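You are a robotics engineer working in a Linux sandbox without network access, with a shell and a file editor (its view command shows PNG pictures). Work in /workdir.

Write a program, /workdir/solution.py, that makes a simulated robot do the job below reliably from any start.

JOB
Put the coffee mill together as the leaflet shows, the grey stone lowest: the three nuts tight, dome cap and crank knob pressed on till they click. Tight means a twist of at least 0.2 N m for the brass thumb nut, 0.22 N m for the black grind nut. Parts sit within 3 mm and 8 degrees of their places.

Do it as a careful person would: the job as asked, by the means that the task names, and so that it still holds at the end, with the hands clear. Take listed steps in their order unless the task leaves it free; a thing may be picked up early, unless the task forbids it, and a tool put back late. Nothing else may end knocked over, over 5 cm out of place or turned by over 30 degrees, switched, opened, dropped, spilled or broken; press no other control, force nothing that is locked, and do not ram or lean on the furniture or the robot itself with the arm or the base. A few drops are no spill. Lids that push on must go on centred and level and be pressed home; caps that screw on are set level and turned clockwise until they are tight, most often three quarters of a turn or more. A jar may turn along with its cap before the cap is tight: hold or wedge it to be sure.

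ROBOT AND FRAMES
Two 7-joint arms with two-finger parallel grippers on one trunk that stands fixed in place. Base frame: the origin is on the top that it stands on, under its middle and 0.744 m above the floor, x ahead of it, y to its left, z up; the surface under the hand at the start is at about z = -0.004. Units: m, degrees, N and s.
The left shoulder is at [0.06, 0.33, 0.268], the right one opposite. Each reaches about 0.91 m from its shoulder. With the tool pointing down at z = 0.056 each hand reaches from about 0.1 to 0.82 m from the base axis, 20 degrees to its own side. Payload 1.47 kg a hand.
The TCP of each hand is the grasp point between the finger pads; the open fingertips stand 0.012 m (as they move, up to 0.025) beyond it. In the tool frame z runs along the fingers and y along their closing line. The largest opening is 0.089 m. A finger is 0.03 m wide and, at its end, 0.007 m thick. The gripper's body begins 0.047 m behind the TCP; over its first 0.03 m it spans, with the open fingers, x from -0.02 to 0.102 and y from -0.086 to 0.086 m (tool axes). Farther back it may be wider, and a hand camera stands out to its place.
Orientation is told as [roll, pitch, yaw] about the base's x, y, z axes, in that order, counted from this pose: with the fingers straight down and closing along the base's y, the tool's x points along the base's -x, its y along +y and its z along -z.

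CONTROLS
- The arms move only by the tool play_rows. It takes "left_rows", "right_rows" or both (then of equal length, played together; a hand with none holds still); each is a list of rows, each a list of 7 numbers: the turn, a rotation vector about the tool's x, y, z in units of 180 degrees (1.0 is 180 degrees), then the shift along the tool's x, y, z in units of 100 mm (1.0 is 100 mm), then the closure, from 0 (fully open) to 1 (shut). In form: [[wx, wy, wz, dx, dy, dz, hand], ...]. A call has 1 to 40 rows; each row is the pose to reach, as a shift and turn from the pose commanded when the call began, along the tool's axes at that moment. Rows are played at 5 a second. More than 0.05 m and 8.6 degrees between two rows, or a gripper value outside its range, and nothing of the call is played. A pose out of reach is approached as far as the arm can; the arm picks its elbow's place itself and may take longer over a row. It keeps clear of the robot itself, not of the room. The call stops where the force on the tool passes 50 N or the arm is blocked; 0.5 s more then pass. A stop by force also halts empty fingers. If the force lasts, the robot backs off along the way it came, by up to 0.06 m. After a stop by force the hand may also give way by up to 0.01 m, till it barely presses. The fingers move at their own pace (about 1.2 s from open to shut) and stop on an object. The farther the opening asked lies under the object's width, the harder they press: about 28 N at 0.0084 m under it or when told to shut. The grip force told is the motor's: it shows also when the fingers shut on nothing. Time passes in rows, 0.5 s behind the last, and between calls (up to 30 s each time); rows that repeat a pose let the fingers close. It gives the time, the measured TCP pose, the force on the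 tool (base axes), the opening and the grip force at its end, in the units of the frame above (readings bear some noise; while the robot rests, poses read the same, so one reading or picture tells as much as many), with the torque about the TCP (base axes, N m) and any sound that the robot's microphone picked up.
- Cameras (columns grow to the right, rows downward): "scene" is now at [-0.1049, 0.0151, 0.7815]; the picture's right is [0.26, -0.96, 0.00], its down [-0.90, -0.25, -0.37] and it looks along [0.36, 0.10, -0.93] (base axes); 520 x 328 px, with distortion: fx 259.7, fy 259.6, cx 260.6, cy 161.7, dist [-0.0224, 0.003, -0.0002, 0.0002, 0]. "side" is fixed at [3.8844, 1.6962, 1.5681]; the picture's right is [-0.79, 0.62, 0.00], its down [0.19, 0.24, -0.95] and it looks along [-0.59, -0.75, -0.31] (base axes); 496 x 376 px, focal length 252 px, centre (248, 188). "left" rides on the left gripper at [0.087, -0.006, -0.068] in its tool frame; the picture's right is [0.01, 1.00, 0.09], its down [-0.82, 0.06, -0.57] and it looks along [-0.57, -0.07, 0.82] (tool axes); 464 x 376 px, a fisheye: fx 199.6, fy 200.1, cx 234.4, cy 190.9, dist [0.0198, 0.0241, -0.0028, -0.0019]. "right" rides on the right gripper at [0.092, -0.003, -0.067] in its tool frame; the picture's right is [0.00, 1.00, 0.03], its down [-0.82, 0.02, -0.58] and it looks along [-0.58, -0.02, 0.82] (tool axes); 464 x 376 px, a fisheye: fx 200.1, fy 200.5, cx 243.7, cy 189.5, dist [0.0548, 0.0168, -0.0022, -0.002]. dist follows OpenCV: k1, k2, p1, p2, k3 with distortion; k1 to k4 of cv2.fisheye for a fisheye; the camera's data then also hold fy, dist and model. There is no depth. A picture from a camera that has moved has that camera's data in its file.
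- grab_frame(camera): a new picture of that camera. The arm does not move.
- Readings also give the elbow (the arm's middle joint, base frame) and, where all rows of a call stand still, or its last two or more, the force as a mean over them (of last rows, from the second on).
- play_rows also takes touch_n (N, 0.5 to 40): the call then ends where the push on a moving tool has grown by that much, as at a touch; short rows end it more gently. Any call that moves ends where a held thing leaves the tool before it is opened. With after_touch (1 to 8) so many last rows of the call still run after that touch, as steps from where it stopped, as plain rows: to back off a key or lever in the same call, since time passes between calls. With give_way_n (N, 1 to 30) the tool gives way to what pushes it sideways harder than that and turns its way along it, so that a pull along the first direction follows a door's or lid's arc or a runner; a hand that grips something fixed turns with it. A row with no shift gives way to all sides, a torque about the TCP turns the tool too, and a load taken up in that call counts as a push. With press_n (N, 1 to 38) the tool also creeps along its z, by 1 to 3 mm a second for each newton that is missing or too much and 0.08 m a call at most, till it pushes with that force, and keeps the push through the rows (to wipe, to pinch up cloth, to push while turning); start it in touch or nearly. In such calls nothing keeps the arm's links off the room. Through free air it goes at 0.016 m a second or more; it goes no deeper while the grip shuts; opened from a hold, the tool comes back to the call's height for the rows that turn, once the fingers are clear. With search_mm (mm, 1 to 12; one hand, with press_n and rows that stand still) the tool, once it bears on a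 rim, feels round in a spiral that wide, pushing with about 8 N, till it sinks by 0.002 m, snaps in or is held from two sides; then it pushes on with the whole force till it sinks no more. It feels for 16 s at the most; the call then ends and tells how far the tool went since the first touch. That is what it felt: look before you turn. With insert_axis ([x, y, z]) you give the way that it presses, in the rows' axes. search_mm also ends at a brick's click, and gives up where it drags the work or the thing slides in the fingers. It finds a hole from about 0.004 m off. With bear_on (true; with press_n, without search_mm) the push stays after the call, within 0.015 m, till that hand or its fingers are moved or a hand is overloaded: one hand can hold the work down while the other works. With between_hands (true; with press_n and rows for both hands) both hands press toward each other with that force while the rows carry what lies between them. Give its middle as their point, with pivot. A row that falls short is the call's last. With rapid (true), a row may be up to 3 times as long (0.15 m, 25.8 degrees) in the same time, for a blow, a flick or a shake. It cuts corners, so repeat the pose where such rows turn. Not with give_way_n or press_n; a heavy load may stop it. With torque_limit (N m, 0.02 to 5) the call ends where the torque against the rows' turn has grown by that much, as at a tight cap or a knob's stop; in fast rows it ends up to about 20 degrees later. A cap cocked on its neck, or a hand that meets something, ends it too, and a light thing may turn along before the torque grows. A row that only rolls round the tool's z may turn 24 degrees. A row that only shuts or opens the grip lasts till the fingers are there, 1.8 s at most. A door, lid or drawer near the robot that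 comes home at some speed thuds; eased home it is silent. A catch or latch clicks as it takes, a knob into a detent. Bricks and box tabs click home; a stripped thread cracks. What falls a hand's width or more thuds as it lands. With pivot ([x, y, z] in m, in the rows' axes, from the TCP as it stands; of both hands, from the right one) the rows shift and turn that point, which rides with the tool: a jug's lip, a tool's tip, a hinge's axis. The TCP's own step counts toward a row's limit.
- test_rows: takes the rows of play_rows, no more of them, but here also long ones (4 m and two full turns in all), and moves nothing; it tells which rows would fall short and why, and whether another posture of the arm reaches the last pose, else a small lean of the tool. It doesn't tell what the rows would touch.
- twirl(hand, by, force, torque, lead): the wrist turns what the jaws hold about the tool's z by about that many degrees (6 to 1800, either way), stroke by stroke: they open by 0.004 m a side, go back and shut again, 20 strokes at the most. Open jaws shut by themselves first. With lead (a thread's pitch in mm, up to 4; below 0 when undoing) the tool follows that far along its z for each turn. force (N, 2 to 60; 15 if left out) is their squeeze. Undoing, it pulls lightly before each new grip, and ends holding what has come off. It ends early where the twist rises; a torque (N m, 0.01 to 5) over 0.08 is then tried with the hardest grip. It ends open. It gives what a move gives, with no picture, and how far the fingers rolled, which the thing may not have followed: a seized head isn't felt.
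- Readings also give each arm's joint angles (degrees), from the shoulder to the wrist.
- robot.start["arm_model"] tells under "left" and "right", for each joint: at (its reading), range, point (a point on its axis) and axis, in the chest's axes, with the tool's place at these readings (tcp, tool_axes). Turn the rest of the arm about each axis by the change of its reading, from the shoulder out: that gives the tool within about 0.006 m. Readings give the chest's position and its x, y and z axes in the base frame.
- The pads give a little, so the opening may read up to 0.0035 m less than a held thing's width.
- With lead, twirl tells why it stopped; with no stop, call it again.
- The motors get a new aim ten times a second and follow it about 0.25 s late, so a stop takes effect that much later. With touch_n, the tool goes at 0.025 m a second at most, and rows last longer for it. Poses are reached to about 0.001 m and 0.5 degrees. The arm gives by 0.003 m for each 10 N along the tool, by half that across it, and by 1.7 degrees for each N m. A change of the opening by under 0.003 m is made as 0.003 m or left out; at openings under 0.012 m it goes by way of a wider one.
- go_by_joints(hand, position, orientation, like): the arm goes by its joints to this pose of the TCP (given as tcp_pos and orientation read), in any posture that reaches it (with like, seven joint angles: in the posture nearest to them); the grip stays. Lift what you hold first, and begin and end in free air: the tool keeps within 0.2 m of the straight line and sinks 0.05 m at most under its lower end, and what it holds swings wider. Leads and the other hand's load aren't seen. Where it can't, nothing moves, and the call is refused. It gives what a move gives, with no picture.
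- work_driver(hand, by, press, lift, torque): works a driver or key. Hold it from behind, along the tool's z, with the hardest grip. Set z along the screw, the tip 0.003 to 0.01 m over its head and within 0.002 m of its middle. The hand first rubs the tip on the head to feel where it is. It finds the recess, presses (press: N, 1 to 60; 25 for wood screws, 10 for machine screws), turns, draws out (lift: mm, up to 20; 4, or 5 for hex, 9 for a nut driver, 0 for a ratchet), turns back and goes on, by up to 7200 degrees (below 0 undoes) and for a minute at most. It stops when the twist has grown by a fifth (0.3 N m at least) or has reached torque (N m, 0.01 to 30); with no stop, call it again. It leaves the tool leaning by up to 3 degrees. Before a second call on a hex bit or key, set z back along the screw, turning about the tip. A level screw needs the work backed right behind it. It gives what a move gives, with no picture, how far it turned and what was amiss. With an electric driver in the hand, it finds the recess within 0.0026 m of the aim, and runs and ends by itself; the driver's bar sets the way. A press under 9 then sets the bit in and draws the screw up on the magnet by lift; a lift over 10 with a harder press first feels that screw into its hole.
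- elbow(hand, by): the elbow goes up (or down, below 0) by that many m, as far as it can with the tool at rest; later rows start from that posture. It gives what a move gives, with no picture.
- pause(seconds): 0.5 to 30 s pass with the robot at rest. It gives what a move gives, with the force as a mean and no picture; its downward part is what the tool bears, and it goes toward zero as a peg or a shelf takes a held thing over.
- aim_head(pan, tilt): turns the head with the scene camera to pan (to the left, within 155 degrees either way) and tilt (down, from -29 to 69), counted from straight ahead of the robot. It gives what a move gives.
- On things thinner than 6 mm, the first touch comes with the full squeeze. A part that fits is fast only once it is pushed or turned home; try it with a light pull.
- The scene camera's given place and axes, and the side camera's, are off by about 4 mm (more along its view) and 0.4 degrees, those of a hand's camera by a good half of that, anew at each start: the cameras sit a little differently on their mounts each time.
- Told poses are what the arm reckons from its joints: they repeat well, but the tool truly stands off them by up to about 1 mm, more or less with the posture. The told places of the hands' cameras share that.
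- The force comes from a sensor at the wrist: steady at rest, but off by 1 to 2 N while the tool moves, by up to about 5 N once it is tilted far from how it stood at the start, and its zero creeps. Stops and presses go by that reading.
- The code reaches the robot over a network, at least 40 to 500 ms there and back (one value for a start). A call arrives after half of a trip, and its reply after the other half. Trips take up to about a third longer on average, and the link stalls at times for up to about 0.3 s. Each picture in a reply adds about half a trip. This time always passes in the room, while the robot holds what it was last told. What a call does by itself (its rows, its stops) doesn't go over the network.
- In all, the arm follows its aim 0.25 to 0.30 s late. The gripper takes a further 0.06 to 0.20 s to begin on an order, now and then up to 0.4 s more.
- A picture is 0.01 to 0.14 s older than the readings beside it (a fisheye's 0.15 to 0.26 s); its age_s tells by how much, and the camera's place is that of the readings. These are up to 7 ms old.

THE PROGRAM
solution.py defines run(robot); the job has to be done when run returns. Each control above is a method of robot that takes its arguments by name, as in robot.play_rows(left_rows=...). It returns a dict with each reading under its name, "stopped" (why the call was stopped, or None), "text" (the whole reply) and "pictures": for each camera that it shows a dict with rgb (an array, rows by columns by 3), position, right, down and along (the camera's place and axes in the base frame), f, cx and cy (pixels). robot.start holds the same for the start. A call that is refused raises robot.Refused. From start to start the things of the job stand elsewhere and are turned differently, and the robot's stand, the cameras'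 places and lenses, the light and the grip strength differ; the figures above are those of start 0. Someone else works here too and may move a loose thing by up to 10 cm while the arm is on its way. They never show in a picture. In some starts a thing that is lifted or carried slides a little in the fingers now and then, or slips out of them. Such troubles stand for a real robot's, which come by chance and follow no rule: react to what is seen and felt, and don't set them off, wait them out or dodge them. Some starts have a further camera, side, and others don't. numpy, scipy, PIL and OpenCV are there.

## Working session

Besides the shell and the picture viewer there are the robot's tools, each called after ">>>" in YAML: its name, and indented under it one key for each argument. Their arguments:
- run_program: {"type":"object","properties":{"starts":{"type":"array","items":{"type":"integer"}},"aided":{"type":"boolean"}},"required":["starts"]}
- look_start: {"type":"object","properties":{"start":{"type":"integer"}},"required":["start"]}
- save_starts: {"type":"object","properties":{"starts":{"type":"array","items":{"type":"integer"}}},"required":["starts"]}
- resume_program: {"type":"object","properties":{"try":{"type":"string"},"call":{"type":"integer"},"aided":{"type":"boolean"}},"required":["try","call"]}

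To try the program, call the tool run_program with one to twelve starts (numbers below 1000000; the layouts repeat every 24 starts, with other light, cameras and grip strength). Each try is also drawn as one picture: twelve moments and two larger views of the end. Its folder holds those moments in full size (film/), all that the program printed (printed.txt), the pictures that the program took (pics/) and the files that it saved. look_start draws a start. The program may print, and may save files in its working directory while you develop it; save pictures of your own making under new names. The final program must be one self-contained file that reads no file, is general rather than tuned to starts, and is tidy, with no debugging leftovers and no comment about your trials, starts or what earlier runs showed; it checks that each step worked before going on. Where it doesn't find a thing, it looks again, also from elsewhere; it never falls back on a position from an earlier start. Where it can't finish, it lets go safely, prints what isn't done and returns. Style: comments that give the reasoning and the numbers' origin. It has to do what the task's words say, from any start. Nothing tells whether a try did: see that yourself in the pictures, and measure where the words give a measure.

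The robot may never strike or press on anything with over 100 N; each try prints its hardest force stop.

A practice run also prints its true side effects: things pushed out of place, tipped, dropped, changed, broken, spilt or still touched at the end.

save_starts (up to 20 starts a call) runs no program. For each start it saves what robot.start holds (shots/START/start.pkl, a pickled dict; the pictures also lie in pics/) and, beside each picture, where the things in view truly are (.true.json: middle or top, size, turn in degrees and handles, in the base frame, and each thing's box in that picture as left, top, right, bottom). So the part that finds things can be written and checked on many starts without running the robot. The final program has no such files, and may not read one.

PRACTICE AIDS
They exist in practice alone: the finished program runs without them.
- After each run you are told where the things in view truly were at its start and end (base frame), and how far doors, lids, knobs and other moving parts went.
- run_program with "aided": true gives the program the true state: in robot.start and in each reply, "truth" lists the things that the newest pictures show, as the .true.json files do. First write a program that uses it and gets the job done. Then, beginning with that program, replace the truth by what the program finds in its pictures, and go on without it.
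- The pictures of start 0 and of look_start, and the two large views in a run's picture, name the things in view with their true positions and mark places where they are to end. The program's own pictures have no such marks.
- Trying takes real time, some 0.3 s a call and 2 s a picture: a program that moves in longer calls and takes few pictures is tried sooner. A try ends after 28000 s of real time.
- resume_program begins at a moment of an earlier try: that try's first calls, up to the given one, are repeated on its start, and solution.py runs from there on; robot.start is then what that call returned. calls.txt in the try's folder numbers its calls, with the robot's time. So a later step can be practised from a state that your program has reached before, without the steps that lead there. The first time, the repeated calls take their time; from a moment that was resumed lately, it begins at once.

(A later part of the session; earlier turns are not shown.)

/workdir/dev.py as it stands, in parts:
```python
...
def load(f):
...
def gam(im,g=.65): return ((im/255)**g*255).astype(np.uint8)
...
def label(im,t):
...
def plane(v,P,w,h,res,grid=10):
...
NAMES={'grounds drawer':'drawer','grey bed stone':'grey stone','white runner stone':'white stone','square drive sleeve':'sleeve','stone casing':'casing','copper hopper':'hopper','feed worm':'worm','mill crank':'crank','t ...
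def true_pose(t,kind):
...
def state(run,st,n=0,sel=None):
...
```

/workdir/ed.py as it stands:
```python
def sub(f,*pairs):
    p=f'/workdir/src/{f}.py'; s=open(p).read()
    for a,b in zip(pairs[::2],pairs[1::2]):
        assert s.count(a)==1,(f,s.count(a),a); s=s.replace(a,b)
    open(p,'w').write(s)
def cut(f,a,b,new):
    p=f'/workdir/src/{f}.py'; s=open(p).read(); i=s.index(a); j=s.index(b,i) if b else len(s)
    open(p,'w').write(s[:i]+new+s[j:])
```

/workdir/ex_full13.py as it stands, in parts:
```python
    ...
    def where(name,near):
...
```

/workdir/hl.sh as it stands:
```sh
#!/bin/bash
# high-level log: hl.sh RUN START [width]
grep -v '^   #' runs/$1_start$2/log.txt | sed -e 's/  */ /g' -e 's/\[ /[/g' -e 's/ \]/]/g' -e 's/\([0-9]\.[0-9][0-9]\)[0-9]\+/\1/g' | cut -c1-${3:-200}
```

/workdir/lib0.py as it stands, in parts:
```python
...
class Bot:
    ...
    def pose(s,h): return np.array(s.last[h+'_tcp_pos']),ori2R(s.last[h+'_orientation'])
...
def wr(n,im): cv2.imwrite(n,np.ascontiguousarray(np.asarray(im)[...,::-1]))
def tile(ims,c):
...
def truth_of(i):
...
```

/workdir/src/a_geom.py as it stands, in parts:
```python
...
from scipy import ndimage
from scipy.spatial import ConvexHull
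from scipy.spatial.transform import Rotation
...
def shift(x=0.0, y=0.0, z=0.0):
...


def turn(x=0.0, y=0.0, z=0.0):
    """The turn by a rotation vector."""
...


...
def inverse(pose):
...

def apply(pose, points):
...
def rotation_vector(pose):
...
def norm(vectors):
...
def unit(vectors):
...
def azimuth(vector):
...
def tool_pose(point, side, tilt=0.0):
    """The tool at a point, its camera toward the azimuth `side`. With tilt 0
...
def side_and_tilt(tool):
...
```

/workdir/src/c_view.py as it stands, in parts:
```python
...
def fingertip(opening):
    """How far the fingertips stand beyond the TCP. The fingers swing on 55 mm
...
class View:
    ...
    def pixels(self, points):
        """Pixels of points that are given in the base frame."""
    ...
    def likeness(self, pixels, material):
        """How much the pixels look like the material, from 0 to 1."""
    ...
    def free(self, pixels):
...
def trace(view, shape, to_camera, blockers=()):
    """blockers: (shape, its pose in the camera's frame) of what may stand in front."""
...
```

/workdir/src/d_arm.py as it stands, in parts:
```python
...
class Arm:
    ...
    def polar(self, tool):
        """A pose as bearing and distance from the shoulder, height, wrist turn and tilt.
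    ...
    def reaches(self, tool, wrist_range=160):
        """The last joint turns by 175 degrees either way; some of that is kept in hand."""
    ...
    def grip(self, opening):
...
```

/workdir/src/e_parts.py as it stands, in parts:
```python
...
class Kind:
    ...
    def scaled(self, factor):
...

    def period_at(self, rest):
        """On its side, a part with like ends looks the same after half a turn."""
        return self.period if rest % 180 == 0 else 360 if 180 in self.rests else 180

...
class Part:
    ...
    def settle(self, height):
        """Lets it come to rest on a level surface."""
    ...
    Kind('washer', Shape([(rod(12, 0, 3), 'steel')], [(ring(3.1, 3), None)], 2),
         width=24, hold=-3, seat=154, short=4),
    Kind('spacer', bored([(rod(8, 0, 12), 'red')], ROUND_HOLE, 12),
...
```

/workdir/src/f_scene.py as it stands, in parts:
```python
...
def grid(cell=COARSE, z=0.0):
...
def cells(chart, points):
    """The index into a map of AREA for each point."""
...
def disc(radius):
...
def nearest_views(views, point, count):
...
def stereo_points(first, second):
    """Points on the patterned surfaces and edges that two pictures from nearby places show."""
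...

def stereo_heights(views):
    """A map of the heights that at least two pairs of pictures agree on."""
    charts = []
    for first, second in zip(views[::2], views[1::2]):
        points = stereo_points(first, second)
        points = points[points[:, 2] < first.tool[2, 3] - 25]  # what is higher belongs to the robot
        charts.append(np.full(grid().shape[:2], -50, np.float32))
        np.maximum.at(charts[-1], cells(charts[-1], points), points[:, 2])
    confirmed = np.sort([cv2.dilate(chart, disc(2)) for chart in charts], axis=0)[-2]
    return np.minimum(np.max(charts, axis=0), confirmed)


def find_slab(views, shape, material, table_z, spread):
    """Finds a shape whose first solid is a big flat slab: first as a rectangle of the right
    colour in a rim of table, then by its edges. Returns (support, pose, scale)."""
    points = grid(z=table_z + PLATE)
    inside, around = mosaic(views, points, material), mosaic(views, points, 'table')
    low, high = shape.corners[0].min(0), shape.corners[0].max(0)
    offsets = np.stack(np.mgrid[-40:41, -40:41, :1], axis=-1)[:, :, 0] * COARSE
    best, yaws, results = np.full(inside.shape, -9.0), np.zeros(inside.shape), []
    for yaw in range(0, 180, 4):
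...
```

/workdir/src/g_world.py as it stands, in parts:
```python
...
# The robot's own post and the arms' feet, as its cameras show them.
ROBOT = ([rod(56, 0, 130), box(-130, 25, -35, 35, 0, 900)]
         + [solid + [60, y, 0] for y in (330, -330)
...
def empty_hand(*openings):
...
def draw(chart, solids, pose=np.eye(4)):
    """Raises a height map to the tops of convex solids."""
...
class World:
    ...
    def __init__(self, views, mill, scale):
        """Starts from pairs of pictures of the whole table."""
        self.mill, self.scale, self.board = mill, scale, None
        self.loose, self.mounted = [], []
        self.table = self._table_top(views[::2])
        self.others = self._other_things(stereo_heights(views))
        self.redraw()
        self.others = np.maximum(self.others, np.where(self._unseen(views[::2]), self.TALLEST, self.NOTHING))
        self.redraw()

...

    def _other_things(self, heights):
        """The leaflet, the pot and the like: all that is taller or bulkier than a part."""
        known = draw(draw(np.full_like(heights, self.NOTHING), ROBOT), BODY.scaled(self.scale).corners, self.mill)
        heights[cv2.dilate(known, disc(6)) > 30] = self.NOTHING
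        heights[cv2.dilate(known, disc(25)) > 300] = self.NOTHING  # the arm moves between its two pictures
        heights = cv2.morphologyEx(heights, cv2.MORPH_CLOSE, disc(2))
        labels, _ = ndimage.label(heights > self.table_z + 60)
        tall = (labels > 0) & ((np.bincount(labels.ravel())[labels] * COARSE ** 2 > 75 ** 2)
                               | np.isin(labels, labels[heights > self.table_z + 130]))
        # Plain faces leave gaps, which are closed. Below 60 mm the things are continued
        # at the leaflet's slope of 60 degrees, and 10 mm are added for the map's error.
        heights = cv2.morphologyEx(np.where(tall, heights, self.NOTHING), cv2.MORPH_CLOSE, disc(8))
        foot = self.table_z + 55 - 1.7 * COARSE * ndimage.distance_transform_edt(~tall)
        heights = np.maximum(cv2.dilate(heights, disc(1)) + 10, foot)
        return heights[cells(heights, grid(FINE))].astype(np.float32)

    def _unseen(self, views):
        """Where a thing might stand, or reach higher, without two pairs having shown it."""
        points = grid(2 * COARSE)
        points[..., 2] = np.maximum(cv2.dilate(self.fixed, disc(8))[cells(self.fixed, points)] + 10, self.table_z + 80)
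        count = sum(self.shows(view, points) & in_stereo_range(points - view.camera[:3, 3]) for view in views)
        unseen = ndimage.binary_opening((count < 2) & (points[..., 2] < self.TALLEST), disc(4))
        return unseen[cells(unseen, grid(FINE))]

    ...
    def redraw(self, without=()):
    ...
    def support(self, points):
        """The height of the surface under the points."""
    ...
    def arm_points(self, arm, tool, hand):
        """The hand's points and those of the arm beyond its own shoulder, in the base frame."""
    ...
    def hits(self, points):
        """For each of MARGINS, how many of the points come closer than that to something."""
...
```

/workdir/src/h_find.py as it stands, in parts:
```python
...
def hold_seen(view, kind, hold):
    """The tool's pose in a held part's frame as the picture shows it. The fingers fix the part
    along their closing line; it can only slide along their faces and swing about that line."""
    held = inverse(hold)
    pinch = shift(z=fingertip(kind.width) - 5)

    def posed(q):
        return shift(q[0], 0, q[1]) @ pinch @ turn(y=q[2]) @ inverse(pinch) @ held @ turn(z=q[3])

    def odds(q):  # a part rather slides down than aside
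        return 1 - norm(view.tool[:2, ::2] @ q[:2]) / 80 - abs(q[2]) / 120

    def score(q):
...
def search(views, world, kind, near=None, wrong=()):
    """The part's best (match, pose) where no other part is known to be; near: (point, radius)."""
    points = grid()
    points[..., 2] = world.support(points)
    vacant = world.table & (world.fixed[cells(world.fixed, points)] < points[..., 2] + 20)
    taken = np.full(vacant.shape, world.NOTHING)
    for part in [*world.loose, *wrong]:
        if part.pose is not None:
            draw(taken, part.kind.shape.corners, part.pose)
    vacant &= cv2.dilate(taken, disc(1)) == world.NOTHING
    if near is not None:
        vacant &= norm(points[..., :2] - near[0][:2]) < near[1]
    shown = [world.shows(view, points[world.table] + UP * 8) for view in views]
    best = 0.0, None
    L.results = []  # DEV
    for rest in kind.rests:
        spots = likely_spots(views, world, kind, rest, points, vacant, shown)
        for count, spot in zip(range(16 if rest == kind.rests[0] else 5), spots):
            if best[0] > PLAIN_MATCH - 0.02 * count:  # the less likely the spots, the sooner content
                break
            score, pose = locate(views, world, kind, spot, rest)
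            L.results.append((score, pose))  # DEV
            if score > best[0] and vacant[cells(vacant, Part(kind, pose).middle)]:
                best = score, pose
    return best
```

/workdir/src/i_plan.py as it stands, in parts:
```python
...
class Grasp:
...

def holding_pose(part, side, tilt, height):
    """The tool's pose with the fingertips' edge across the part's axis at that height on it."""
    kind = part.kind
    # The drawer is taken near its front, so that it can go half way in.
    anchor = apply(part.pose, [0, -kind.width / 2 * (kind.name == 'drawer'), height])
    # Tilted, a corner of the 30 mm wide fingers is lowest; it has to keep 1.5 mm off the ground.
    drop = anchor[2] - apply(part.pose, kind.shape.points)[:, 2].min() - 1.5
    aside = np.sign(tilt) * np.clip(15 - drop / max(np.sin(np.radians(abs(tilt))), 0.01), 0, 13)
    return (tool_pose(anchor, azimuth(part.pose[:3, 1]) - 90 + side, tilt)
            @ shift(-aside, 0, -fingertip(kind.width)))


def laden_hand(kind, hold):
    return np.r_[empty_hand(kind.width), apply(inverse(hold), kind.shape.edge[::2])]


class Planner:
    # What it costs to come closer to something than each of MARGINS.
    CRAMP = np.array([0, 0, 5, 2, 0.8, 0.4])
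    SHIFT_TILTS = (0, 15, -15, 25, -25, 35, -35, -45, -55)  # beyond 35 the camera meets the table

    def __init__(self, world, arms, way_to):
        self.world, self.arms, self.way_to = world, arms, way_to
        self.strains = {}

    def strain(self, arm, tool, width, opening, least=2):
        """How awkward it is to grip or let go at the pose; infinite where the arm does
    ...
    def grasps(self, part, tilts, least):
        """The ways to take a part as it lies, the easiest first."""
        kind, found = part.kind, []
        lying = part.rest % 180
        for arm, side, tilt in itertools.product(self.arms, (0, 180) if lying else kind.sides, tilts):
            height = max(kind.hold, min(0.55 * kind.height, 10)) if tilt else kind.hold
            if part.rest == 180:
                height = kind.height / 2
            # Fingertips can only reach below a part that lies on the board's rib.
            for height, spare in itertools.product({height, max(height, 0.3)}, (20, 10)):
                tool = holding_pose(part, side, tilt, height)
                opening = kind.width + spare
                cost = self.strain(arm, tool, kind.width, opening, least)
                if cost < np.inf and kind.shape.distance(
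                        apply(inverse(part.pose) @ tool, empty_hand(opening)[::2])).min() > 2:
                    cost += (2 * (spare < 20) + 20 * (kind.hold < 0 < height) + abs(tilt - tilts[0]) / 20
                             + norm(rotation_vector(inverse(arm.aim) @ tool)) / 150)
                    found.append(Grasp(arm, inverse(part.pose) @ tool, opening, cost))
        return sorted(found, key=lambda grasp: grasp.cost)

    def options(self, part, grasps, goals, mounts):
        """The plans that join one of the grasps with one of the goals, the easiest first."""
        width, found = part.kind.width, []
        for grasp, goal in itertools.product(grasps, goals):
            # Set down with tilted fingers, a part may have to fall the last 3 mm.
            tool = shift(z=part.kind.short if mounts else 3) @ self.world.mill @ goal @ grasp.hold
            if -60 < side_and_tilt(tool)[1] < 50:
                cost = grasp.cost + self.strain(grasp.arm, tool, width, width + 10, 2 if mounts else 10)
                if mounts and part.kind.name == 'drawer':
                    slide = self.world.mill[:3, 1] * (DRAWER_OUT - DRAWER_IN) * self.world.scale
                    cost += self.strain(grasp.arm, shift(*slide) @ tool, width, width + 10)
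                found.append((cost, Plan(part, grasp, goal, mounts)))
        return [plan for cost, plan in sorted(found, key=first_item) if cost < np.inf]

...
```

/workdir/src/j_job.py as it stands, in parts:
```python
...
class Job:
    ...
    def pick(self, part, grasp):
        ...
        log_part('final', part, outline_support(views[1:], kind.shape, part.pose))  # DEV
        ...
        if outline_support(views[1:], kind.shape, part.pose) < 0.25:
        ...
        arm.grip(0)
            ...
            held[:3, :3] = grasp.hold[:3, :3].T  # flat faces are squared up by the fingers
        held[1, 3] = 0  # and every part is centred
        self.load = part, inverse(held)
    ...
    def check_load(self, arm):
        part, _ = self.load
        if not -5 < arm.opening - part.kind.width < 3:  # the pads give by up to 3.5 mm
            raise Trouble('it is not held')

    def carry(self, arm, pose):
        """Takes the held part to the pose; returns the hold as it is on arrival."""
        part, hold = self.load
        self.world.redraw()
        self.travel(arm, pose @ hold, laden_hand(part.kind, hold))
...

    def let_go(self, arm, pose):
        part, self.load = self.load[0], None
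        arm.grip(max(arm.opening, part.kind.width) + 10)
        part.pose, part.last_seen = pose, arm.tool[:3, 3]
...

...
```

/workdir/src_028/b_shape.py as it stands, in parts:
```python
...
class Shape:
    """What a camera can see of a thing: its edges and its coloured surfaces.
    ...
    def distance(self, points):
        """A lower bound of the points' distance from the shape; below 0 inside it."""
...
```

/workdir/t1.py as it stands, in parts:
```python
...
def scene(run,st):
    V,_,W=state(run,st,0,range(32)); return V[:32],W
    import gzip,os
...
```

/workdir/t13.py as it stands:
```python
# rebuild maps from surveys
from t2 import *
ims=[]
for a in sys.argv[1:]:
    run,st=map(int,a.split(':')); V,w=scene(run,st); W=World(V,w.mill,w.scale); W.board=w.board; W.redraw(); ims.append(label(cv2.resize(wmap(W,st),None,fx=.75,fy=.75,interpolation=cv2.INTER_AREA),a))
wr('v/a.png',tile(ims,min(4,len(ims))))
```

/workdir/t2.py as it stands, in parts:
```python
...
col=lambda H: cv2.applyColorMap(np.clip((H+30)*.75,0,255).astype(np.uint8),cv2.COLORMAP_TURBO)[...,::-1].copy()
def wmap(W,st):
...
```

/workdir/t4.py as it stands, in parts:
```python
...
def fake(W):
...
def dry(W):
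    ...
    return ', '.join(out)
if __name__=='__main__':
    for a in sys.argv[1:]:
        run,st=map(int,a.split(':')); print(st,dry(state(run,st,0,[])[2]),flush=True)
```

```bash
cd /workdir && python - <<'E'
from ed import *
sub('e_parts',"    def period_at(",'''    def span(self, hold):
        """Its size between the fingers, for the tool's pose in its frame."""
        return self.height if abs(hold[2, 1]) > 0.7 else self.width

    def period_at(''',"hold=-3, seat=154, short=4),","hold=-3, seat=154, tilts=(0, 15, -15, 25, -25), short=6),")
cut('i_plan','def holding_pose','class Planner','''def holding_pose(part, side, tilt, height):
    """The tool's pose with the fingertips' edge across the part's axis at that height on it."""
    kind, sine = part.kind, np.sin(np.radians(abs(tilt)))
    # The drawer is taken near its front, so that it can go half way in.
    anchor = apply(part.pose, [0, -kind.width / 2 * (kind.name == 'drawer'), height])
    # Tilted, a corner of the 30 mm wide fingers is lowest; it has to keep 1.5 mm off the ground.
    room = anchor[2] - apply(part.pose, kind.shape.points)[:, 2].min() - 1.5 if height > 0 else 2
    aside = np.clip(15 - room / max(sine, 0.01), 0, 13) if tilt else 0
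    # The fingers have to reach past the middle of a part that lies on its round side.
    deeper = np.clip(room - (15 - aside) * sine, 0, 4) if part.rest % 180 else 0
    tool = tool_pose(anchor, azimuth(part.pose[:3, 1]) - 90 + side, tilt)
    return tool @ shift(-np.sign(tilt) * aside, 0, deeper - fingertip(kind.span(inverse(part.pose) @ tool)))


def laden_hand(kind, hold):
    return np.r_[empty_hand(kind.span(hold)), apply(inverse(hold), kind.shape.edge[::2])]


''')
cut('i_plan','        lying = part.rest % 180\n','        return sorted(found, key=lambda grasp','''        sides = (0, 90, 180, 270) if part.rest % 180 else kind.sides
        for arm, side, tilt in itertools.product(self.arms, sides, tilts):
            endwise = part.rest % 180 and side % 180
            heights = [max(kind.hold, min(0.55 * kind.height, 10) if tilt else 0.3)]
            if endwise or part.rest == 180:
                heights = [kind.height / 2]
            elif kind.hold < 0:  # fingertips can only reach below a part that lies on the board's rib
                heights.append(kind.hold)
            for height, spare in itertools.product(heights, (20, 10)):
                tool = holding_pose(part, side, tilt, height)
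                hold = inverse(part.pose) @ tool
                opening = min(kind.span(hold) + spare, FULL_OPENING)
                cost = self.strain(arm, tool, kind.span(hold), opening, least)
                if cost < np.inf and kind.shape.distance(apply(hold, empty_hand(opening)[::2])).min() > 2:
                    cost += (2 * (spare < 20) + 10 * bool(endwise) + 20 * (kind.hold < 0 < height)
                             + abs(tilt - tilts[0]) / 20 + norm(rotation_vector(inverse(arm.aim) @ tool)) / 150)
                    found.append(Grasp(arm, hold, opening, cost))
''')
sub('i_plan',"""        width, found = part.kind.width, []
        for grasp, goal in itertools.product(grasps, goals):
""","""        found = []
        for grasp, goal in itertools.product(grasps, goals):
            width = part.kind.span(grasp.hold)
""","if -60 < side_and_tilt(tool)[1] < 50:","if abs(tool[2, 1]) < 0.1 and -60 < side_and_tilt(tool)[1] < 50:")
sub('j_job',"held[1, 3] = 0  # and every part is centred","held[1, 3] = -held[1, 2] * kind.height / 2  # and every part is centred",
"""        part, _ = self.load
        if not -5 < arm.opening - part.kind.width < 3:""","""        part, hold = self.load
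        if not -5 < arm.opening - part.kind.span(hold) < 3:""",
"""        part, self.load = self.load[0], None
        arm.grip(max(arm.opening, part.kind.width) + 10)""","""        (part, hold), self.load = self.load, None
        arm.grip(max(arm.opening, part.kind.span(hold)) + 10)""")
sub('h_find',"pinch = shift(z=fingertip(kind.width) - 5)","pinch = shift(z=fingertip(kind.span(hold)) - 5)")
E
cat > t16.py <<'E'
from t4 import *
W=state(29,120,0,[])[2]; J=fake(W); P=J.planner; print(W.mill[:3,3],azimuth(W.mill[:3,0]))
for n in ('drawer','cap'):
    part=next(p for p in W.loose if p.kind.name==n)
    for wo in ([part],W.loose):
        P.redraw(wo); G=P.grasps(part,P.SHIFT_TILTS,2); print(n,len(G),[(g.arm.name[0],round(g.cost),g.arm.polar(part.pose@g.hold).round()) for g in G[:3]])
part=W.loose[0]; P.redraw([part])
for arm,side,tilt in itertools.product(J.arms,(90,270),P.SHIFT_TILTS):
    t=holding_pose(part,side,tilt,12); pts=W.arm_points(arm,t,empty_hand(part.kind.width+10)); bad=pts[np.maximum(W.charts[1][cells(W.ground,pts)],W.table_z)>pts[:,2]]
    if arm.reaches(t): print(arm.name,side,tilt,arm.reaches(shift(z=55)@t),W.hits(pts),bad.mean(0) if len(bad) else '')
E
python t16.py; timeout 400 python t4.py 29:123 29:130
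```

```text
[187.02 150.18  -4.19] 85.77449271427383
drawer 0 []
drawer 0 []
cap 10 [('r', 6, array([ 86., 549.,  29.,  79., -15.])), ('r', 8, array([ 86., 549.,  29.,  79., -15.])), ('r', 12, array([ 87., 541.,  28., 153.,  25.]))]
cap 12 [('r', 6, array([ 86., 549.,  29.,  79., -15.])), ('l', 8, array([-80., 122.,  26., -55.,  35.])), ('r', 8, array([ 86., 549.,  29.,  79., -15.]))]
left 270 15 True [ 319  359  455  584  816 1140] [-38.03  32.59 126.2 ]
left 270 25 True [ 794  861 1011 1170 1365 1610] [-41.49  26.55 128.9 ]
left 270 35 True [1260 1325 1466 1607 1797 2016] [-46.76  20.85 113.23]
right 90 0 True [ 22  26  30  33  63 106] [ -2.67  -1.3  278.47]
right 90 15 True [12 12 18 24 26 37] [ 11.7    1.66 317.91]
right 90 -15 True [144 184 259 363 568 848] [-14.17  33.51 183.29]
right 90 25 True [ 2  4  6 14 32 53] [ 26.56  -5.97 339.84]
right 90 -25 True [ 542  593  721  851 1042 1282] [-27.89  27.69 159.13]
right 90 35 True [  5  10  21  41  85 197] [127.54 233.19  69.39]
right 270 0 True [102 118 155 187 250 346] [-27.42  30.65 148.6 ]
right 270 15 True [ 343  385  481  612  852 1186] [-36.1   29.83 134.84]
right 270 -15 True [ 25  28  41  58  76 120] [ -7.24  29.87 203.91]
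right 270 25 True [ 812  881 1039 1204 1405 1656] [-41.1   25.78 131.67]
right 270 -25 True [ 2  4  8 18 31 53] [ 26.56  -5.97 339.84]
right 270 -35 True [ 2  2  2  2 10 73] [ 86.23 287.14 162.54]
right 270 -45 True [  4   4   4   6  73 177] [ 99.75 300.34 132.62]
123 l130, l130, l280, knob>T l c22 r511 t-15, knob>T l c2 r533 t25>-53
130 drawer>T l c4 r146 t25, r140, l130, spacer l c5 r369 t0, l280, knob NONE 0s
```

```bash
cd /workdir && grep -n 'def overlay' -A8 dev.py; cat > t17.py <<'E'
from t1 import *
V,W=scene(29,120); ims=[]
S=Shape([(rod(56,0,20),None),(box(-130,-20,-35,35,0,900),None)],spacing=8)
for i in (8,24,6):
    v=V[i]; im=cv2.resize(gam(v.rgb),None,fx=2,fy=2,interpolation=cv2.INTER_CUBIC)
    for p in trace(v,S,inverse(v.camera)).pixels: cv2.circle(im,tuple((p*2+.5).astype(int).tolist()),1,(255,255,0),-1)
    c=(v.pixels(np.array([-40,0,120.]))*2).astype(int); ims.append(np.pad(im,((220,220),(220,220),(0,0)))[c[1]:c[1]+440,c[0]:c[0]+440])
wr('v/a.png',tile(ims,3))
E
python t17.py
```

```text
19:def overlay(view,items,n=390,pad=1.25,full=False):
20-    """items: (shape,to_camera,blockers)"""
21-    tr=[trace(view,*it) for it in items]; px=np.vstack([t.pixels for t in tr]+[np.zeros((0,2))])
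22-    if full or len(px)<2: c=np.array(view.rgb.shape[1::-1])/2; h=c[0]
23-    else: c=(px.min(0)+px.max(0))/2; h=max((px.max(0)-px.min(0)).max()/2*pad,14)
24-    k=n/2/h; M=np.array([[k,0,n/2-k*c[0]],[0,k,n/2-k*c[1]]])
25-    im=gam(cv2.warpAffine(view.rgb,M,(n,n),flags=cv2.INTER_CUBIC))
26-    m=cv2.warpAffine(view.valid,M,(n,n),flags=0); im[(m>0)&(cv2.erode(m,np.ones((3,3)))==0)]=(0,0,255)
27-    for q in px: cv2.circle(im,tuple(((q*k+M[:,2])*16).round().astype(int)),16,(0,255,0),-1,cv2.LINE_AA,4)
```

View /workdir/v/a.png

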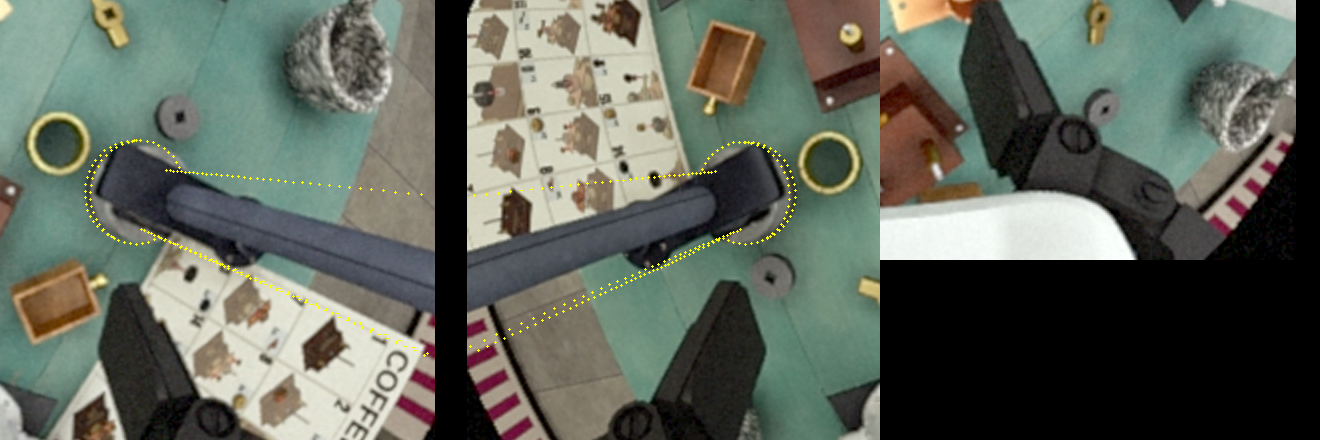

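```bash
cd /workdir && python - <<'E'
from ed import *
sub('g_world',"[rod(56, 0, 130), box(-130, 25, -35, 35, 0, 900)]","[rod(56, 0, 100), box(-130, 20, -42, 42, 0, 150), box(-90, -15, -32, 32, 0, 900)]",
"""        heights[cv2.dilate(known, disc(25)) > 300] = self.NOTHING  # the arm moves between its two pictures
""","""        heights[(norm(np.abs(grid()[..., :2]) - [60, 330]) < 155) & (heights > 130)] = self.NOTHING  # the shoulders
""")
sub('g_world',"""heights[(norm(np.abs(grid()[..., :2]) - [60, 330]) < 155) & (heights > 130)] = self.NOTHING  # the shoulders""","""x, y, _ = grid().T
        heights[(np.hypot(x - 60, np.abs(y) - 330).T < 155) & (heights > 130)] = self.NOTHING  # the shoulders' links""")
E
cat > t16.py <<'E'
from t4 import *
W=state(29,130,14,[])[2]; J=fake(W); P=J.planner; part=W.loose[0]; print(part.pose)
part.pose=true_pose([t for t in lib0.truth_of(10) if 'knob' in t['name']][0],part.kind); part.settle(W.table_z); print(dry(W))
E
python t16.py; ./hl.sh 029 130 150 | grep -v '^ test' | tail -22; python t13.py 29:120 29:121 29:125 28:104
```

```text
None
knob NONE 1s
TROUBLE confirm knob Trouble('it was not found')
noway left [85. 274.12 340. 0. -25.] [70. 420. 420. 0. -0.] 0
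TROUBLE find knob Trouble('there is no clear way')
noway left [85. 274.12 395. 0. -25.] [70. 420. 420. 0. -0.] 0
TROUBLE find knob Trouble('there is no clear way')
guess knob 0.26 [213. 79. 69.] err[-343.88 210.55 61.61] yaw -95 lean 78/78
close knob 0.15 [213. 84. 69.] err[-344.47 215.99 61.61] yaw -96 lean 78/78
guess knob 0.20 [303. 157. 69.] err[-254.07 288.82 61.61] yaw 96 lean 78/78
close knob 0.10 [294. 161. 108.] err[-263.26 292.96 101.28] yaw -100 lean 78/78
guess knob 0.17 [234. 149. 108.] err[-322.95 281.3 101.28] yaw -115 lean 78/78
close knob 0.09 [235. 141. 108.] err[-321.58 272.91 101.28] yaw -125 lean 78/78
TROUBLE confirm knob Trouble('it was not found')
guess knob 0.19 [213. 77. 69.] err[-344.08 208.97 61.61] yaw -81 lean 78/78
close knob 0.15 [213. 83. 69.] err[-344.23 215.48 61.61] yaw -95 lean 78/78
guess knob 0.16 [127. -277. 7.] err[-430.3 -144.92 -0.21] yaw 107 lean 78/78
close knob 0.11 [124. -272. 7.] err[-433.08 -140.1 -0.21] yaw 96 lean 78/78
guess knob 0.15 [183. 93. 15.] err[-374.24 224.92 8.03] yaw 79 lean 78/78
TROUBLE confirm knob Trouble('it was not found')
noway left [85. 279.55 340. 0. -25.] [70. 420. 420. 0. -0.] 0
TROUBLE find knob Trouble('there is no clear way')
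noway left [85. 279.55 395. 0. -25.] [70. 420. 420. 0. -0.] 0
noway left [85. 279.55 395. 0. -25.] [70. 420. 420. 0. -0.] 0
```

```bash
cd /workdir && cp v/a.png v/b.png; python crop.py 29:130:knob 29:123:knob; python - <<'E'
from t2 import *
ims=[]
for st,n in ((130,14),(123,14)):
    W=state(29,st,n,[])[2]; W.redraw(); c=np.array([t for t in lib0.truth_of(st%24) if 'knob' in t['name']][0]['centre'])*1000
    print(st,c); print((W.fixed[cells(W.fixed,c+np.stack(np.mgrid[60:-41:-20,40:-41:-20,:1],-1)[:,:,0])]-W.table_z).round())
a,b=cv2.imread('v/a.png'),cv2.imread('v/b.png'); c=np.zeros((a.shape[0]+b.shape[0],b.shape[1],3),np.uint8); c[:b.shape[0]]=b; c[b.shape[0]:,:a.shape[1]]=a; cv2.imwrite('v/a.png',c)
E
```

```text
130 [ 557. -132.    7.]
[[184. 167.  83.  15. -19.]
 [151. 127.  72.  13.  -7.]
 [121. 126.  75.  41.   8.]
 [ 46. 117.  75.  46.  15.]
 [ 16.  29.  22.  16.  -2.]
 [-14.  -5.  -8. -15. -29.]]
123 [567. 234.  13.]
[[ 43.  43.  73.  43.  73.]
 [ 11.  14.  16.   9.  16.]
 [-19. -19. -18. -23. -18.]
 [-40. -40. -40. -40. -40.]
 [-40. -40. -40. -40. -40.]
 [-40. -40. -40. -40. -40.]]
```

View /workdir/v/a.png

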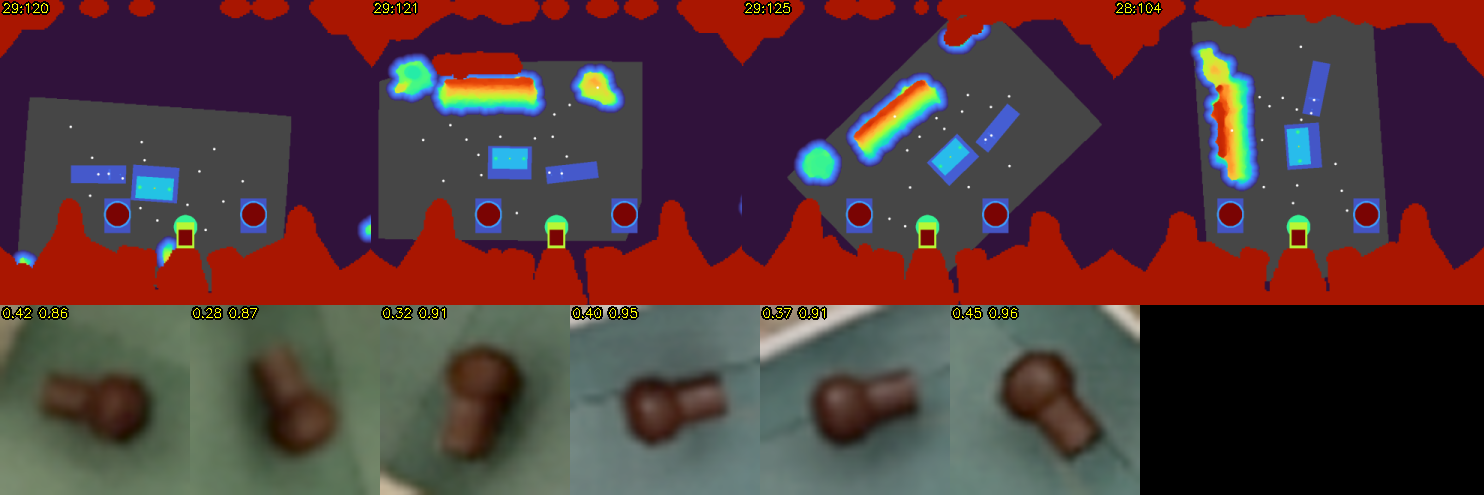

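```bash
cd /workdir && cat > t18.py <<'E'
from t2 import *
from scipy.spatial import cKDTree
import os
def clouds(a):
    f=f'/tmp/cl{a}.pkl'
    if not os.path.exists(f):
        V,w=scene(*map(int,a.split(':'))); C=[stereo_points(p,q) for p,q in zip(V[::2],V[1::2])]; pickle.dump([c[c[:,2]<315] for c in C],open(f,'wb'))
    return pickle.load(open(f,'rb'))
def chart(p):
    c=np.full(grid().shape[:2],-50,np.float32); np.maximum.at(c,cells(c,p),p[:,2]); return c
def agree(C,r,k=1):
    C=[c[c[:,2]>15] for c in C]; T=[cKDTree(c) for c in C]
    return chart(np.vstack([c[sum(t.query(c,[k],distance_upper_bound=r)[0][:,0]<r for t in T if t is not own)>0] for c,own in zip(C,T)]))
ims=[]
for a in sys.argv[1:]:
    C=clouds(a); ch=[chart(c) for c in C]
    for H in (np.minimum(np.max(ch,0),np.sort([cv2.dilate(c,disc(2)) for c in ch],0)[-2]),agree(C,8,5),agree(C,5,3)):
        im=col(H)
        for t in lib0.truth_of(int(a[3:])%24):
            i,j=cells(H,np.array(t['centre'])*1000); im[i-1:i+2,j-1:j+2]=255
        ims.append(cv2.resize(im[::-1,::-1][70:160,50:400],None,fx=1.4,fy=1.4,interpolation=0))
wr('v/a.png',tile(ims,3))
E
time python t18.py 29:130 29:121 29:126 28:115 28:118 29:123
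```

```text
real	0m35.233s
user	0m34.675s
sys	0m0.630s
```

View /workdir/v/a.png

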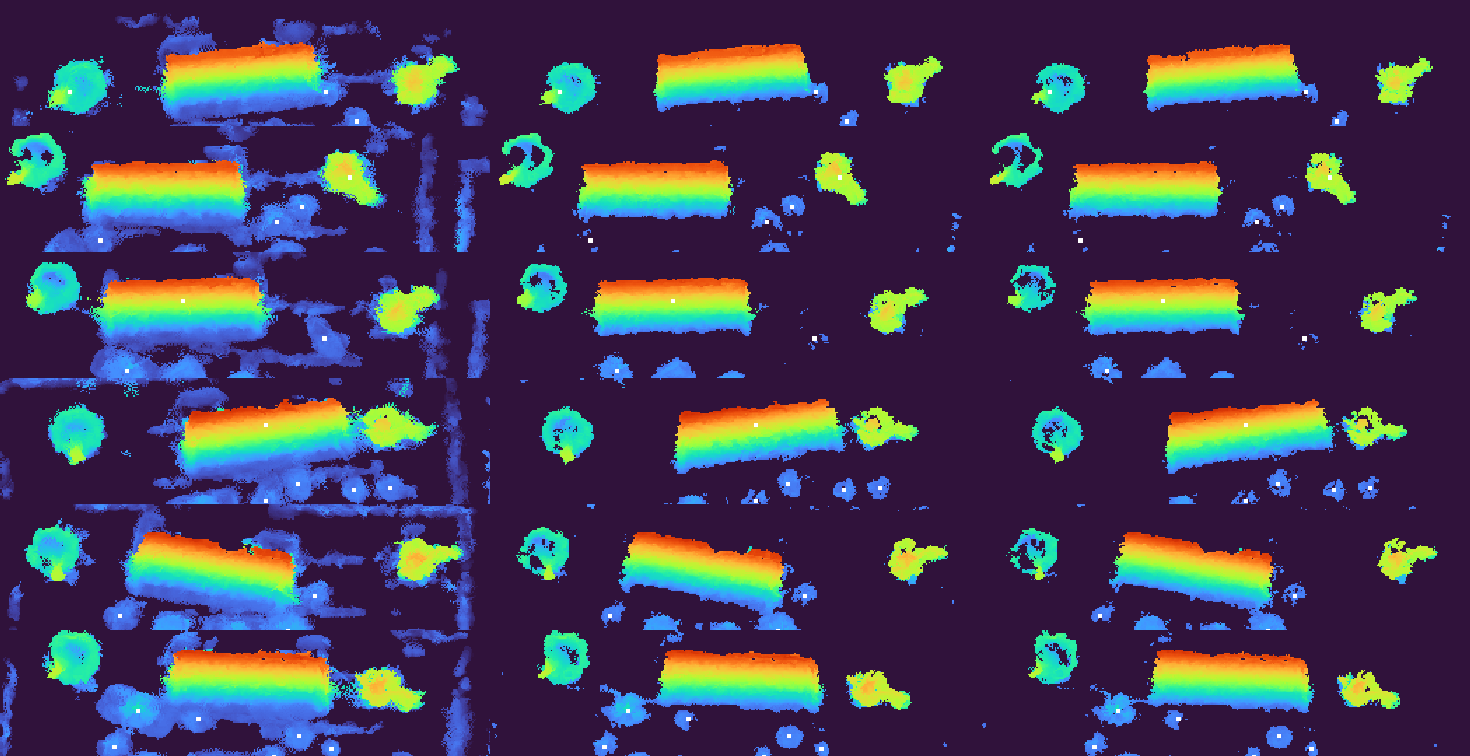

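```bash
cd /workdir && head -22 src/a_geom.py; python - <<'E'
from ed import *
cut('f_scene','def stereo_heights','def find_slab','''def stereo_heights(views):
    """A map of the points that a second pair of pictures confirms, by five of its own within 8 mm."""
    clouds = []
    for first, second in zip(views[::2], views[1::2]):
        points = stereo_points(first, second)
        # What is as high as the hand belongs to the robot.
        clouds.append(KDTree(points[(points[:, 2] > 30) & (points[:, 2] < first.tool[2, 3] - 25)]))
    heights = np.full(grid().shape[:2], -50, np.float32)
    for cloud, other in itertools.permutations(clouds, 2):
        points = cloud.data[other.query(cloud.data, [5], distance_upper_bound=8)[0][:, 0] < 8]
        np.maximum.at(heights, cells(heights, points), points[:, 2])
    return heights


''')
sub('a_geom','import ConvexHull','import ConvexHull, KDTree')
s=open('t4.py').read()
s=s.replace("print(st,dry(state(run,st,0,[])[2]),flush=True)","print(st,dry(rebuilt(run,st)),flush=True)").replace("if __name__","""def rebuilt(run,st,again=False):
    import os,t1,gzip
    f=f'/workdir/worlds/{st%24}.pkl'
    if again or not os.path.exists(f):
        V,w=t1.scene(run,st); W=World(V,w.mill,w.scale); W.board=w.board
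        if run<30: W.others=np.maximum(W._other_things(stereo_heights(V)),np.where(grid(FINE)[...,0]<-150,290,-50)).astype(np.float32)
        W.charts=W.fixed=W.ground=None; pickle.dump(W,gzip.open(f,'wb',1))
    W=pickle.load(gzip.open(f)); W.redraw(); T=list(lib0.truth_of(st%24))
    for k in KINDS:
        t=next(t for t in T if NAMES.get(t['name'])==k.name); T.remove(t); k=k.scaled(W.scale); p=Part(k,true_pose(t,k)); W.loose.append(p)
        h=W.support(p.middle); p.settle(W.table_z+8*W.scale if k.name=='sleeve' else h)
    return W
if __name__""")
open('t4.py','w').write(s)
s=open('t1.py').read()
s=s.replace("V,_,W=state(run,st,0,range(32)); return V[:32],W","n=32 if run<30 else 36; V,_,W=state(run,st,0,range(n)); return V[:n],W")
open('t1.py','w').write(s)
E
mkdir -p worlds; (timeout 570 python t4.py 29:120 29:121 29:122 29:123 29:125 29:126 29:129 > /tmp/a.txt 2>&1 &  timeout 570 python t4.py 29:130 28:100 28:103 28:104 28:108 28:113 28:115 28:118 > /tmp/b.txt 2>&1; wait); cat /tmp/a.txt /tmp/b.txt
```

```text
import copy
import itertools
from contextlib import suppress
from dataclasses import dataclass, replace
from functools import cached_property, lru_cache

import cv2
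import numpy as np
from scipy import ndimage
from scipy.spatial import ConvexHull
from scipy.spatial.transform import Rotation

# ----------------------------------------------------------------------------
# Poses: 4 x 4 matrices. Lengths are mm and angles degrees throughout; only the
# class Arm and the class View convert from and to the robot's metres.
# ----------------------------------------------------------------------------

UP = np.array([0.0, 0.0, 1.0])


def shift(x=0.0, y=0.0, z=0.0):
    pose = np.eye(4)
120 knob>T l c1 r295 t0, drawer>T r c2 r459 t15, grey s>T l c7 r440 t25, l140, thumb >T l c1 r304 t-15, r130, washer l c4 r200 t15, l280, cap>T r c4 r542 t25, knob>T r c2 r511 t25>-53
121 drawer>T l c1 r267 t-0, l130, r130, l280, knob>T r c1 r593 t0, knob>T l c2 r511 t25>-53
122 white >T r c3 r665 t-15, casing>T r c1 r592 t-0, drawer>T l c7 r398 t-35, l130, l120, l280, knob>T r c2 r442 t-15, knob>T l c4 r568 t-35>43
123 l130, l130, l280, knob>T l c21 r511 t-15, knob>T l c2 r533 t25>-53
125 casing>T l c1 r546 t-0, l90, l110, worm>T r c2 r449 t-25, l280, knob>T r c3 r589 t35>-43
126 drawer>T l c15 r392 t-45, l90, r100, l280, knob>T l c2 r476 t25>-53
129 r100, thumb  l c4 r393 t0, l100, crank l c6 r597 t-0, spacer l c4 r493 t0, l280, knob>T l c3 r541 t35>-43
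130 r140, l130, l280, knob NONE 1s
100 crank>T r c1 r596 t-0, drawer>T l c1 r313 t0, l130, thumb >T r c2 r486 t-0, thumb >T l c6 r473 t35>-45, l110, grind >T r c2 r361 t15, l280, knob>T l c4 r442 t0, knob>T l c2 r481 t25>-53
103 thumb >T r c1 r439 t0, spacer>T r c2 r448 t15, l90, l80, crank l c5 r653 t-0, washer r c4 r272 t15, l280, knob>T l c2 r538 t25>-53
104 white  r c3 r107 t33, thumb >T r c3 r562 t15, l130, l130, washer r c4 r612 t-25, l280, knob>T r c8 r856 t-45>33
108 r140, l110, l280, knob>T l c4 r229 t35>-43
113 thumb >T r c12 r547 t25, drawer>T l c1 r319 t15, l130, l110, l280, knob>T l c2 r510 t25>-53
115 l130, l130, l280, knob>T l c1 r595 t0, knob>T r c3 r462 t-35>43
118 drawer r c5 r518 t-0, l90, r90, worm>T l c3 r152 t15, l280, knob>T r c3 r547 t35>-43
```

```bash
cd /workdir && cat > t16.py <<'E'
from t4 import *
W=rebuilt(29,130); J=fake(W); P=J.planner; part=W.loose[-1]; P.redraw([part]); c=part.middle; print(c,part.pose[:3,2])
print((W.fixed[cells(W.fixed,c+np.stack(np.mgrid[60:-21:-12,48:-49:-12,:1],-1)[:,:,0])]-W.table_z).round().astype(int))
G=P.grasps(part,P.SHIFT_TILTS,2); print(len(G),[(g.arm.name[0],round(g.cost),g.arm.polar(part.pose@g.hold).round()) for g in G[:3]])
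for side,tilt in itertools.product((0,90,180,270),(0,25,-25,-45)):
    arm=J.arms[1]; t=holding_pose(part,side,tilt,19); pts=W.arm_points(arm,t,empty_hand(part.kind.span(inverse(part.pose)@t)+10)); bad=pts[np.maximum(W.charts[1][cells(W.ground,pts)],W.table_z)>pts[:,2]]
    if arm.reaches(t) and len(bad)<100: print(side,tilt,W.hits(pts),(bad.mean(0)-c).round() if len(bad) else '')
E
python t16.py
```

```text
[ 557.   -132.      6.79] [ 0.07 -0.98  0.21]
[[168 186 156  36  18  -1 -21 -34 -34]
 [154 154 132  41  21   3 -16 -34 -34]
 [130 125 121  85  28   7 -13 -33 -34]
 [115 115 114  45  27   7 -13 -34 -34]
 [ 79 108 114  41  21   1 -18 -34 -34]
 [ 33  40  98  41  21   1 -20 -34 -34]
 [ 14  25  33  30  15  -3 -23 -34 -34]]
0 []
0 25 [ 54  62  81 117 172 282] [22.  6.  6.]
180 -25 [ 53  58  79 112 173 325] [22.  6.  5.]
180 -45 [ 85  95 132 181 253 349] [  19. -120.   84.]
```

```bash
cd /workdir && python - <<'E'
from ed import *
cut('g_world','        # Plain faces leave gaps','        return heights[cells(heights, grid(FINE))]','''        # Plain faces leave gaps, which are closed; 10 mm are added for the map's error.
        heights = cv2.dilate(cv2.morphologyEx(np.where(tall, heights, self.NOTHING), cv2.MORPH_CLOSE, disc(8)), disc(1))
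        slopes = np.stack(np.gradient(cv2.GaussianBlur(heights, (0, 0), 1.5), COARSE), axis=-1)
        downhill = -unit(slopes[ndimage.binary_erosion(tall, disc(4)) & (np.abs(norm(slopes) - 1.7) < 0.4)].sum(0))
        # Below 60 mm the things are continued steeply, and the leaflet at its own slope of 60 degrees.
        heights = np.maximum(heights + 10, self.table_z + 60 - 4 * COARSE * ndimage.distance_transform_edt(~tall))
        for k in range(10):
            foot = ndimage.shift(tall, k * downhill, order=0)
            heights[foot] = np.maximum(heights[foot], self.table_z + 65 - 1.7 * COARSE * k)
''')
sub('h_find',"< points[..., 2] + 20)","< points[..., 2] + 8)")
E
rm worlds/*; (timeout 570 python t4.py 29:120 29:123 > /tmp/a.txt 2>&1 &  timeout 570 python t4.py 29:130 28:103 28:118 > /tmp/b.txt 2>&1; wait); cat /tmp/a.txt /tmp/b.txt
```

```text
120 knob>T l c1 r295 t0, drawer>T r c2 r459 t15, grey s>T l c7 r440 t25, l140, thumb >T l c1 r304 t-15, r130, washer l c4 r200 t15, l280, cap>T r c4 r542 t25, knob>T r c2 r511 t25>-53
123 l130, l130, l280, knob>T l c21 r511 t-15, knob>T l c2 r533 t25>-53
130 r140, l130, l280, knob NONE 1s
103 thumb >T r c1 r439 t0, spacer>T r c2 r448 t15, l90, l80, crank>T l c3 r650 t15, washer r c4 r272 t15, l280, knob>T l c2 r538 t25>-53
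118 drawer r c5 r518 t-0, l90, r90, worm>T l c3 r152 t15, l280, knob>T r c2 r548 t25>-53
```

```bash
cd /workdir && python t16.py; python - <<'E'
from t1 import *
V,W=scene(29,130); c=np.array([557,-132,7.]); ims=[]
for v in nearest_views(V[::2],c,3): ims.append(plane(v,shift(*c[:2],W.table_z)@turn(z=-90),160,130,.5,20))
wr('v/a.png',tile(ims,3))
E
```

```text
[ 557.   -132.      6.79] [ 0.07 -0.98  0.21]
[[168 186 156  15 -26 -34 -34 -34 -34]
 [154 154 132  28 -20 -34 -34 -34 -34]
 [130 125 121  85  -4 -34 -34 -34 -34]
 [115 115 114  37  -6 -34 -34 -34 -34]
 [ 79 108 114  31 -20 -34 -34 -34 -34]
 [ 38  45  98  28 -20 -34 -34 -34 -34]
 [ 24  17  38   2 -33 -34 -34 -34 -34]]
0 []
0 25 [ 19  26  47  76 138 252] [22. 12.  7.]
180 -25 [ 19  26  45  67 136 287] [23. 12.  7.]
180 -45 [ 52  61  95 136 211 316] [  16. -186.  129.]
```

View /workdir/v/a.png

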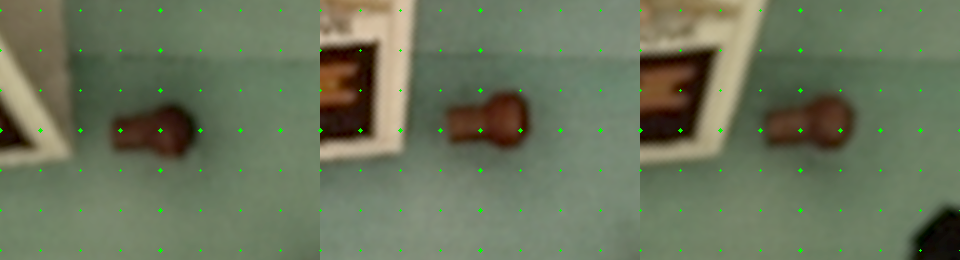

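```bash
cd /workdir && python - <<'E'
from ed import *
cut('g_world','    def _other_things','    def _unseen','''    def _other_things(self, views):
        """The leaflet, the pot and the like: all that is taller or bulkier than a part."""
        heights = stereo_heights(views)
        known = draw(draw(np.full_like(heights, self.NOTHING), ROBOT), BODY.scaled(self.scale).corners, self.mill)
        heights[cv2.dilate(known, disc(6)) > 30] = self.NOTHING
        x, y, _ = grid().T
        heights[(np.hypot(x - 60, np.abs(y) - 330).T < 155) & (heights > 130)] = self.NOTHING  # the shoulders' links
        heights = cv2.morphologyEx(heights, cv2.MORPH_CLOSE, disc(2))

        # The leaflet is known by its slope of 60 degrees. Parts lie close by it, so its blurred
        # rim is trimmed where the table shows through; a green pot would vanish that way.
        slopes = np.stack(np.gradient(cv2.GaussianBlur(heights, (0, 0), 1.5), COARSE), axis=-1)
        leaflet = ndimage.binary_opening((heights > 50) & (np.abs(norm(slopes) - 1.8) < 0.8), disc(5))
        downhill, rim = -unit(slopes[leaflet].sum(0)), ndimage.binary_dilation(leaflet, disc(12))
        for _ in range(10):
            tops = [view.pixels(grid(z=heights)[rim]) for view in views[::2]]
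            heights[rim] -= 10 * (sum(view.free(pixels) & (view.likeness(pixels, 'table') > 0.8)
                                      for view, pixels in zip(views[::2], tops)) > 1)

        labels, _ = ndimage.label(heights > self.table_z + 60)
        tall = (labels > 0) & ((np.bincount(labels.ravel())[labels] * COARSE ** 2 > 65 ** 2)
                               | np.isin(labels, labels[heights > self.table_z + 120]))
        # Plain faces leave gaps, which are closed; 10 mm are added for the map's error.
        heights = cv2.morphologyEx(np.where(tall, heights, self.NOTHING), cv2.MORPH_CLOSE, disc(8))
        heights = cv2.dilate(heights, disc(1)) + 10
        # Below 60 mm the things are continued steeply, and the leaflet at its own slope.
        heights = np.maximum(heights, self.table_z + 60 - 4 * COARSE * ndimage.distance_transform_edt(~tall))
        for k in range(10):
            foot = ndimage.shift(tall & rim, k * downhill, order=0)
            heights[foot] = np.maximum(heights[foot], self.table_z + 65 - 1.7 * COARSE * k)
        return heights[cells(heights, grid(FINE))].astype(np.float32)

''')
sub('g_world','self._other_things(stereo_heights(views))','self._other_things(views)')
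s=open('t4.py').read(); open('t4.py','w').write(s.replace("_other_things(stereo_heights(V))","_other_things(V)"))
E
cat > t13.py <<'E'
from t2 import *
from t4 import rebuilt
ims=[]
for a in sys.argv[1:]:
    run,st=map(int,a.split(':')); W=rebuilt(run,st,True); ims.append(label(cv2.resize(wmap(W,st),None,fx=.75,fy=.75,interpolation=cv2.INTER_AREA),a))
wr('v/a.png',tile(ims,min(4,len(ims))))
E
rm worlds/*; time python t13.py 29:130 29:121 29:125 29:129 28:104 28:108 28:115 28:118; python t16.py
```

```text
[ 557.   -132.      6.79] [ 0.07 -0.98  0.21]
[[157 117  24 -12 -34 -34 -34 -34 -34]
 [134 100  12 -34 -34 -34 -34 -34 -34]
 [110  87  11 -34 -34 -34 -34 -34 -34]
 [ 93  77  -4 -34 -34 -34 -34 -34 -34]
 [ 77  24 -20 -34 -34 -34 -34 -34 -34]
 [ 38  24 -34 -34 -34 -34 -34 -34 -34]
 [ 24   4 -34 -34 -34 -34 -34 -34 -34]]
18 [('r', 3, array([  21.,  533.,   27., -107.,   15.])), ('r', 3, array([  21.,  532.,   26., -107.,   25.])), ('r', 4, array([ 21., 532.,  26.,  73., -25.]))]
0 0 [  0   0  15  35 109 271] 
0 25 [ 0  0  0  0  4 27] 
90 0 [ 43  79 176 275 431 636] [31. 46. 57.]
180 0 [  0   0  18  61 161 353] 
180 -25 [ 0  0  0  0  5 44] 
180 -45 [ 47  54  75  98 141 205] [  15. -212.  144.]
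real	1m19.932s
user	1m17.653s
sys	0m2.327s
```

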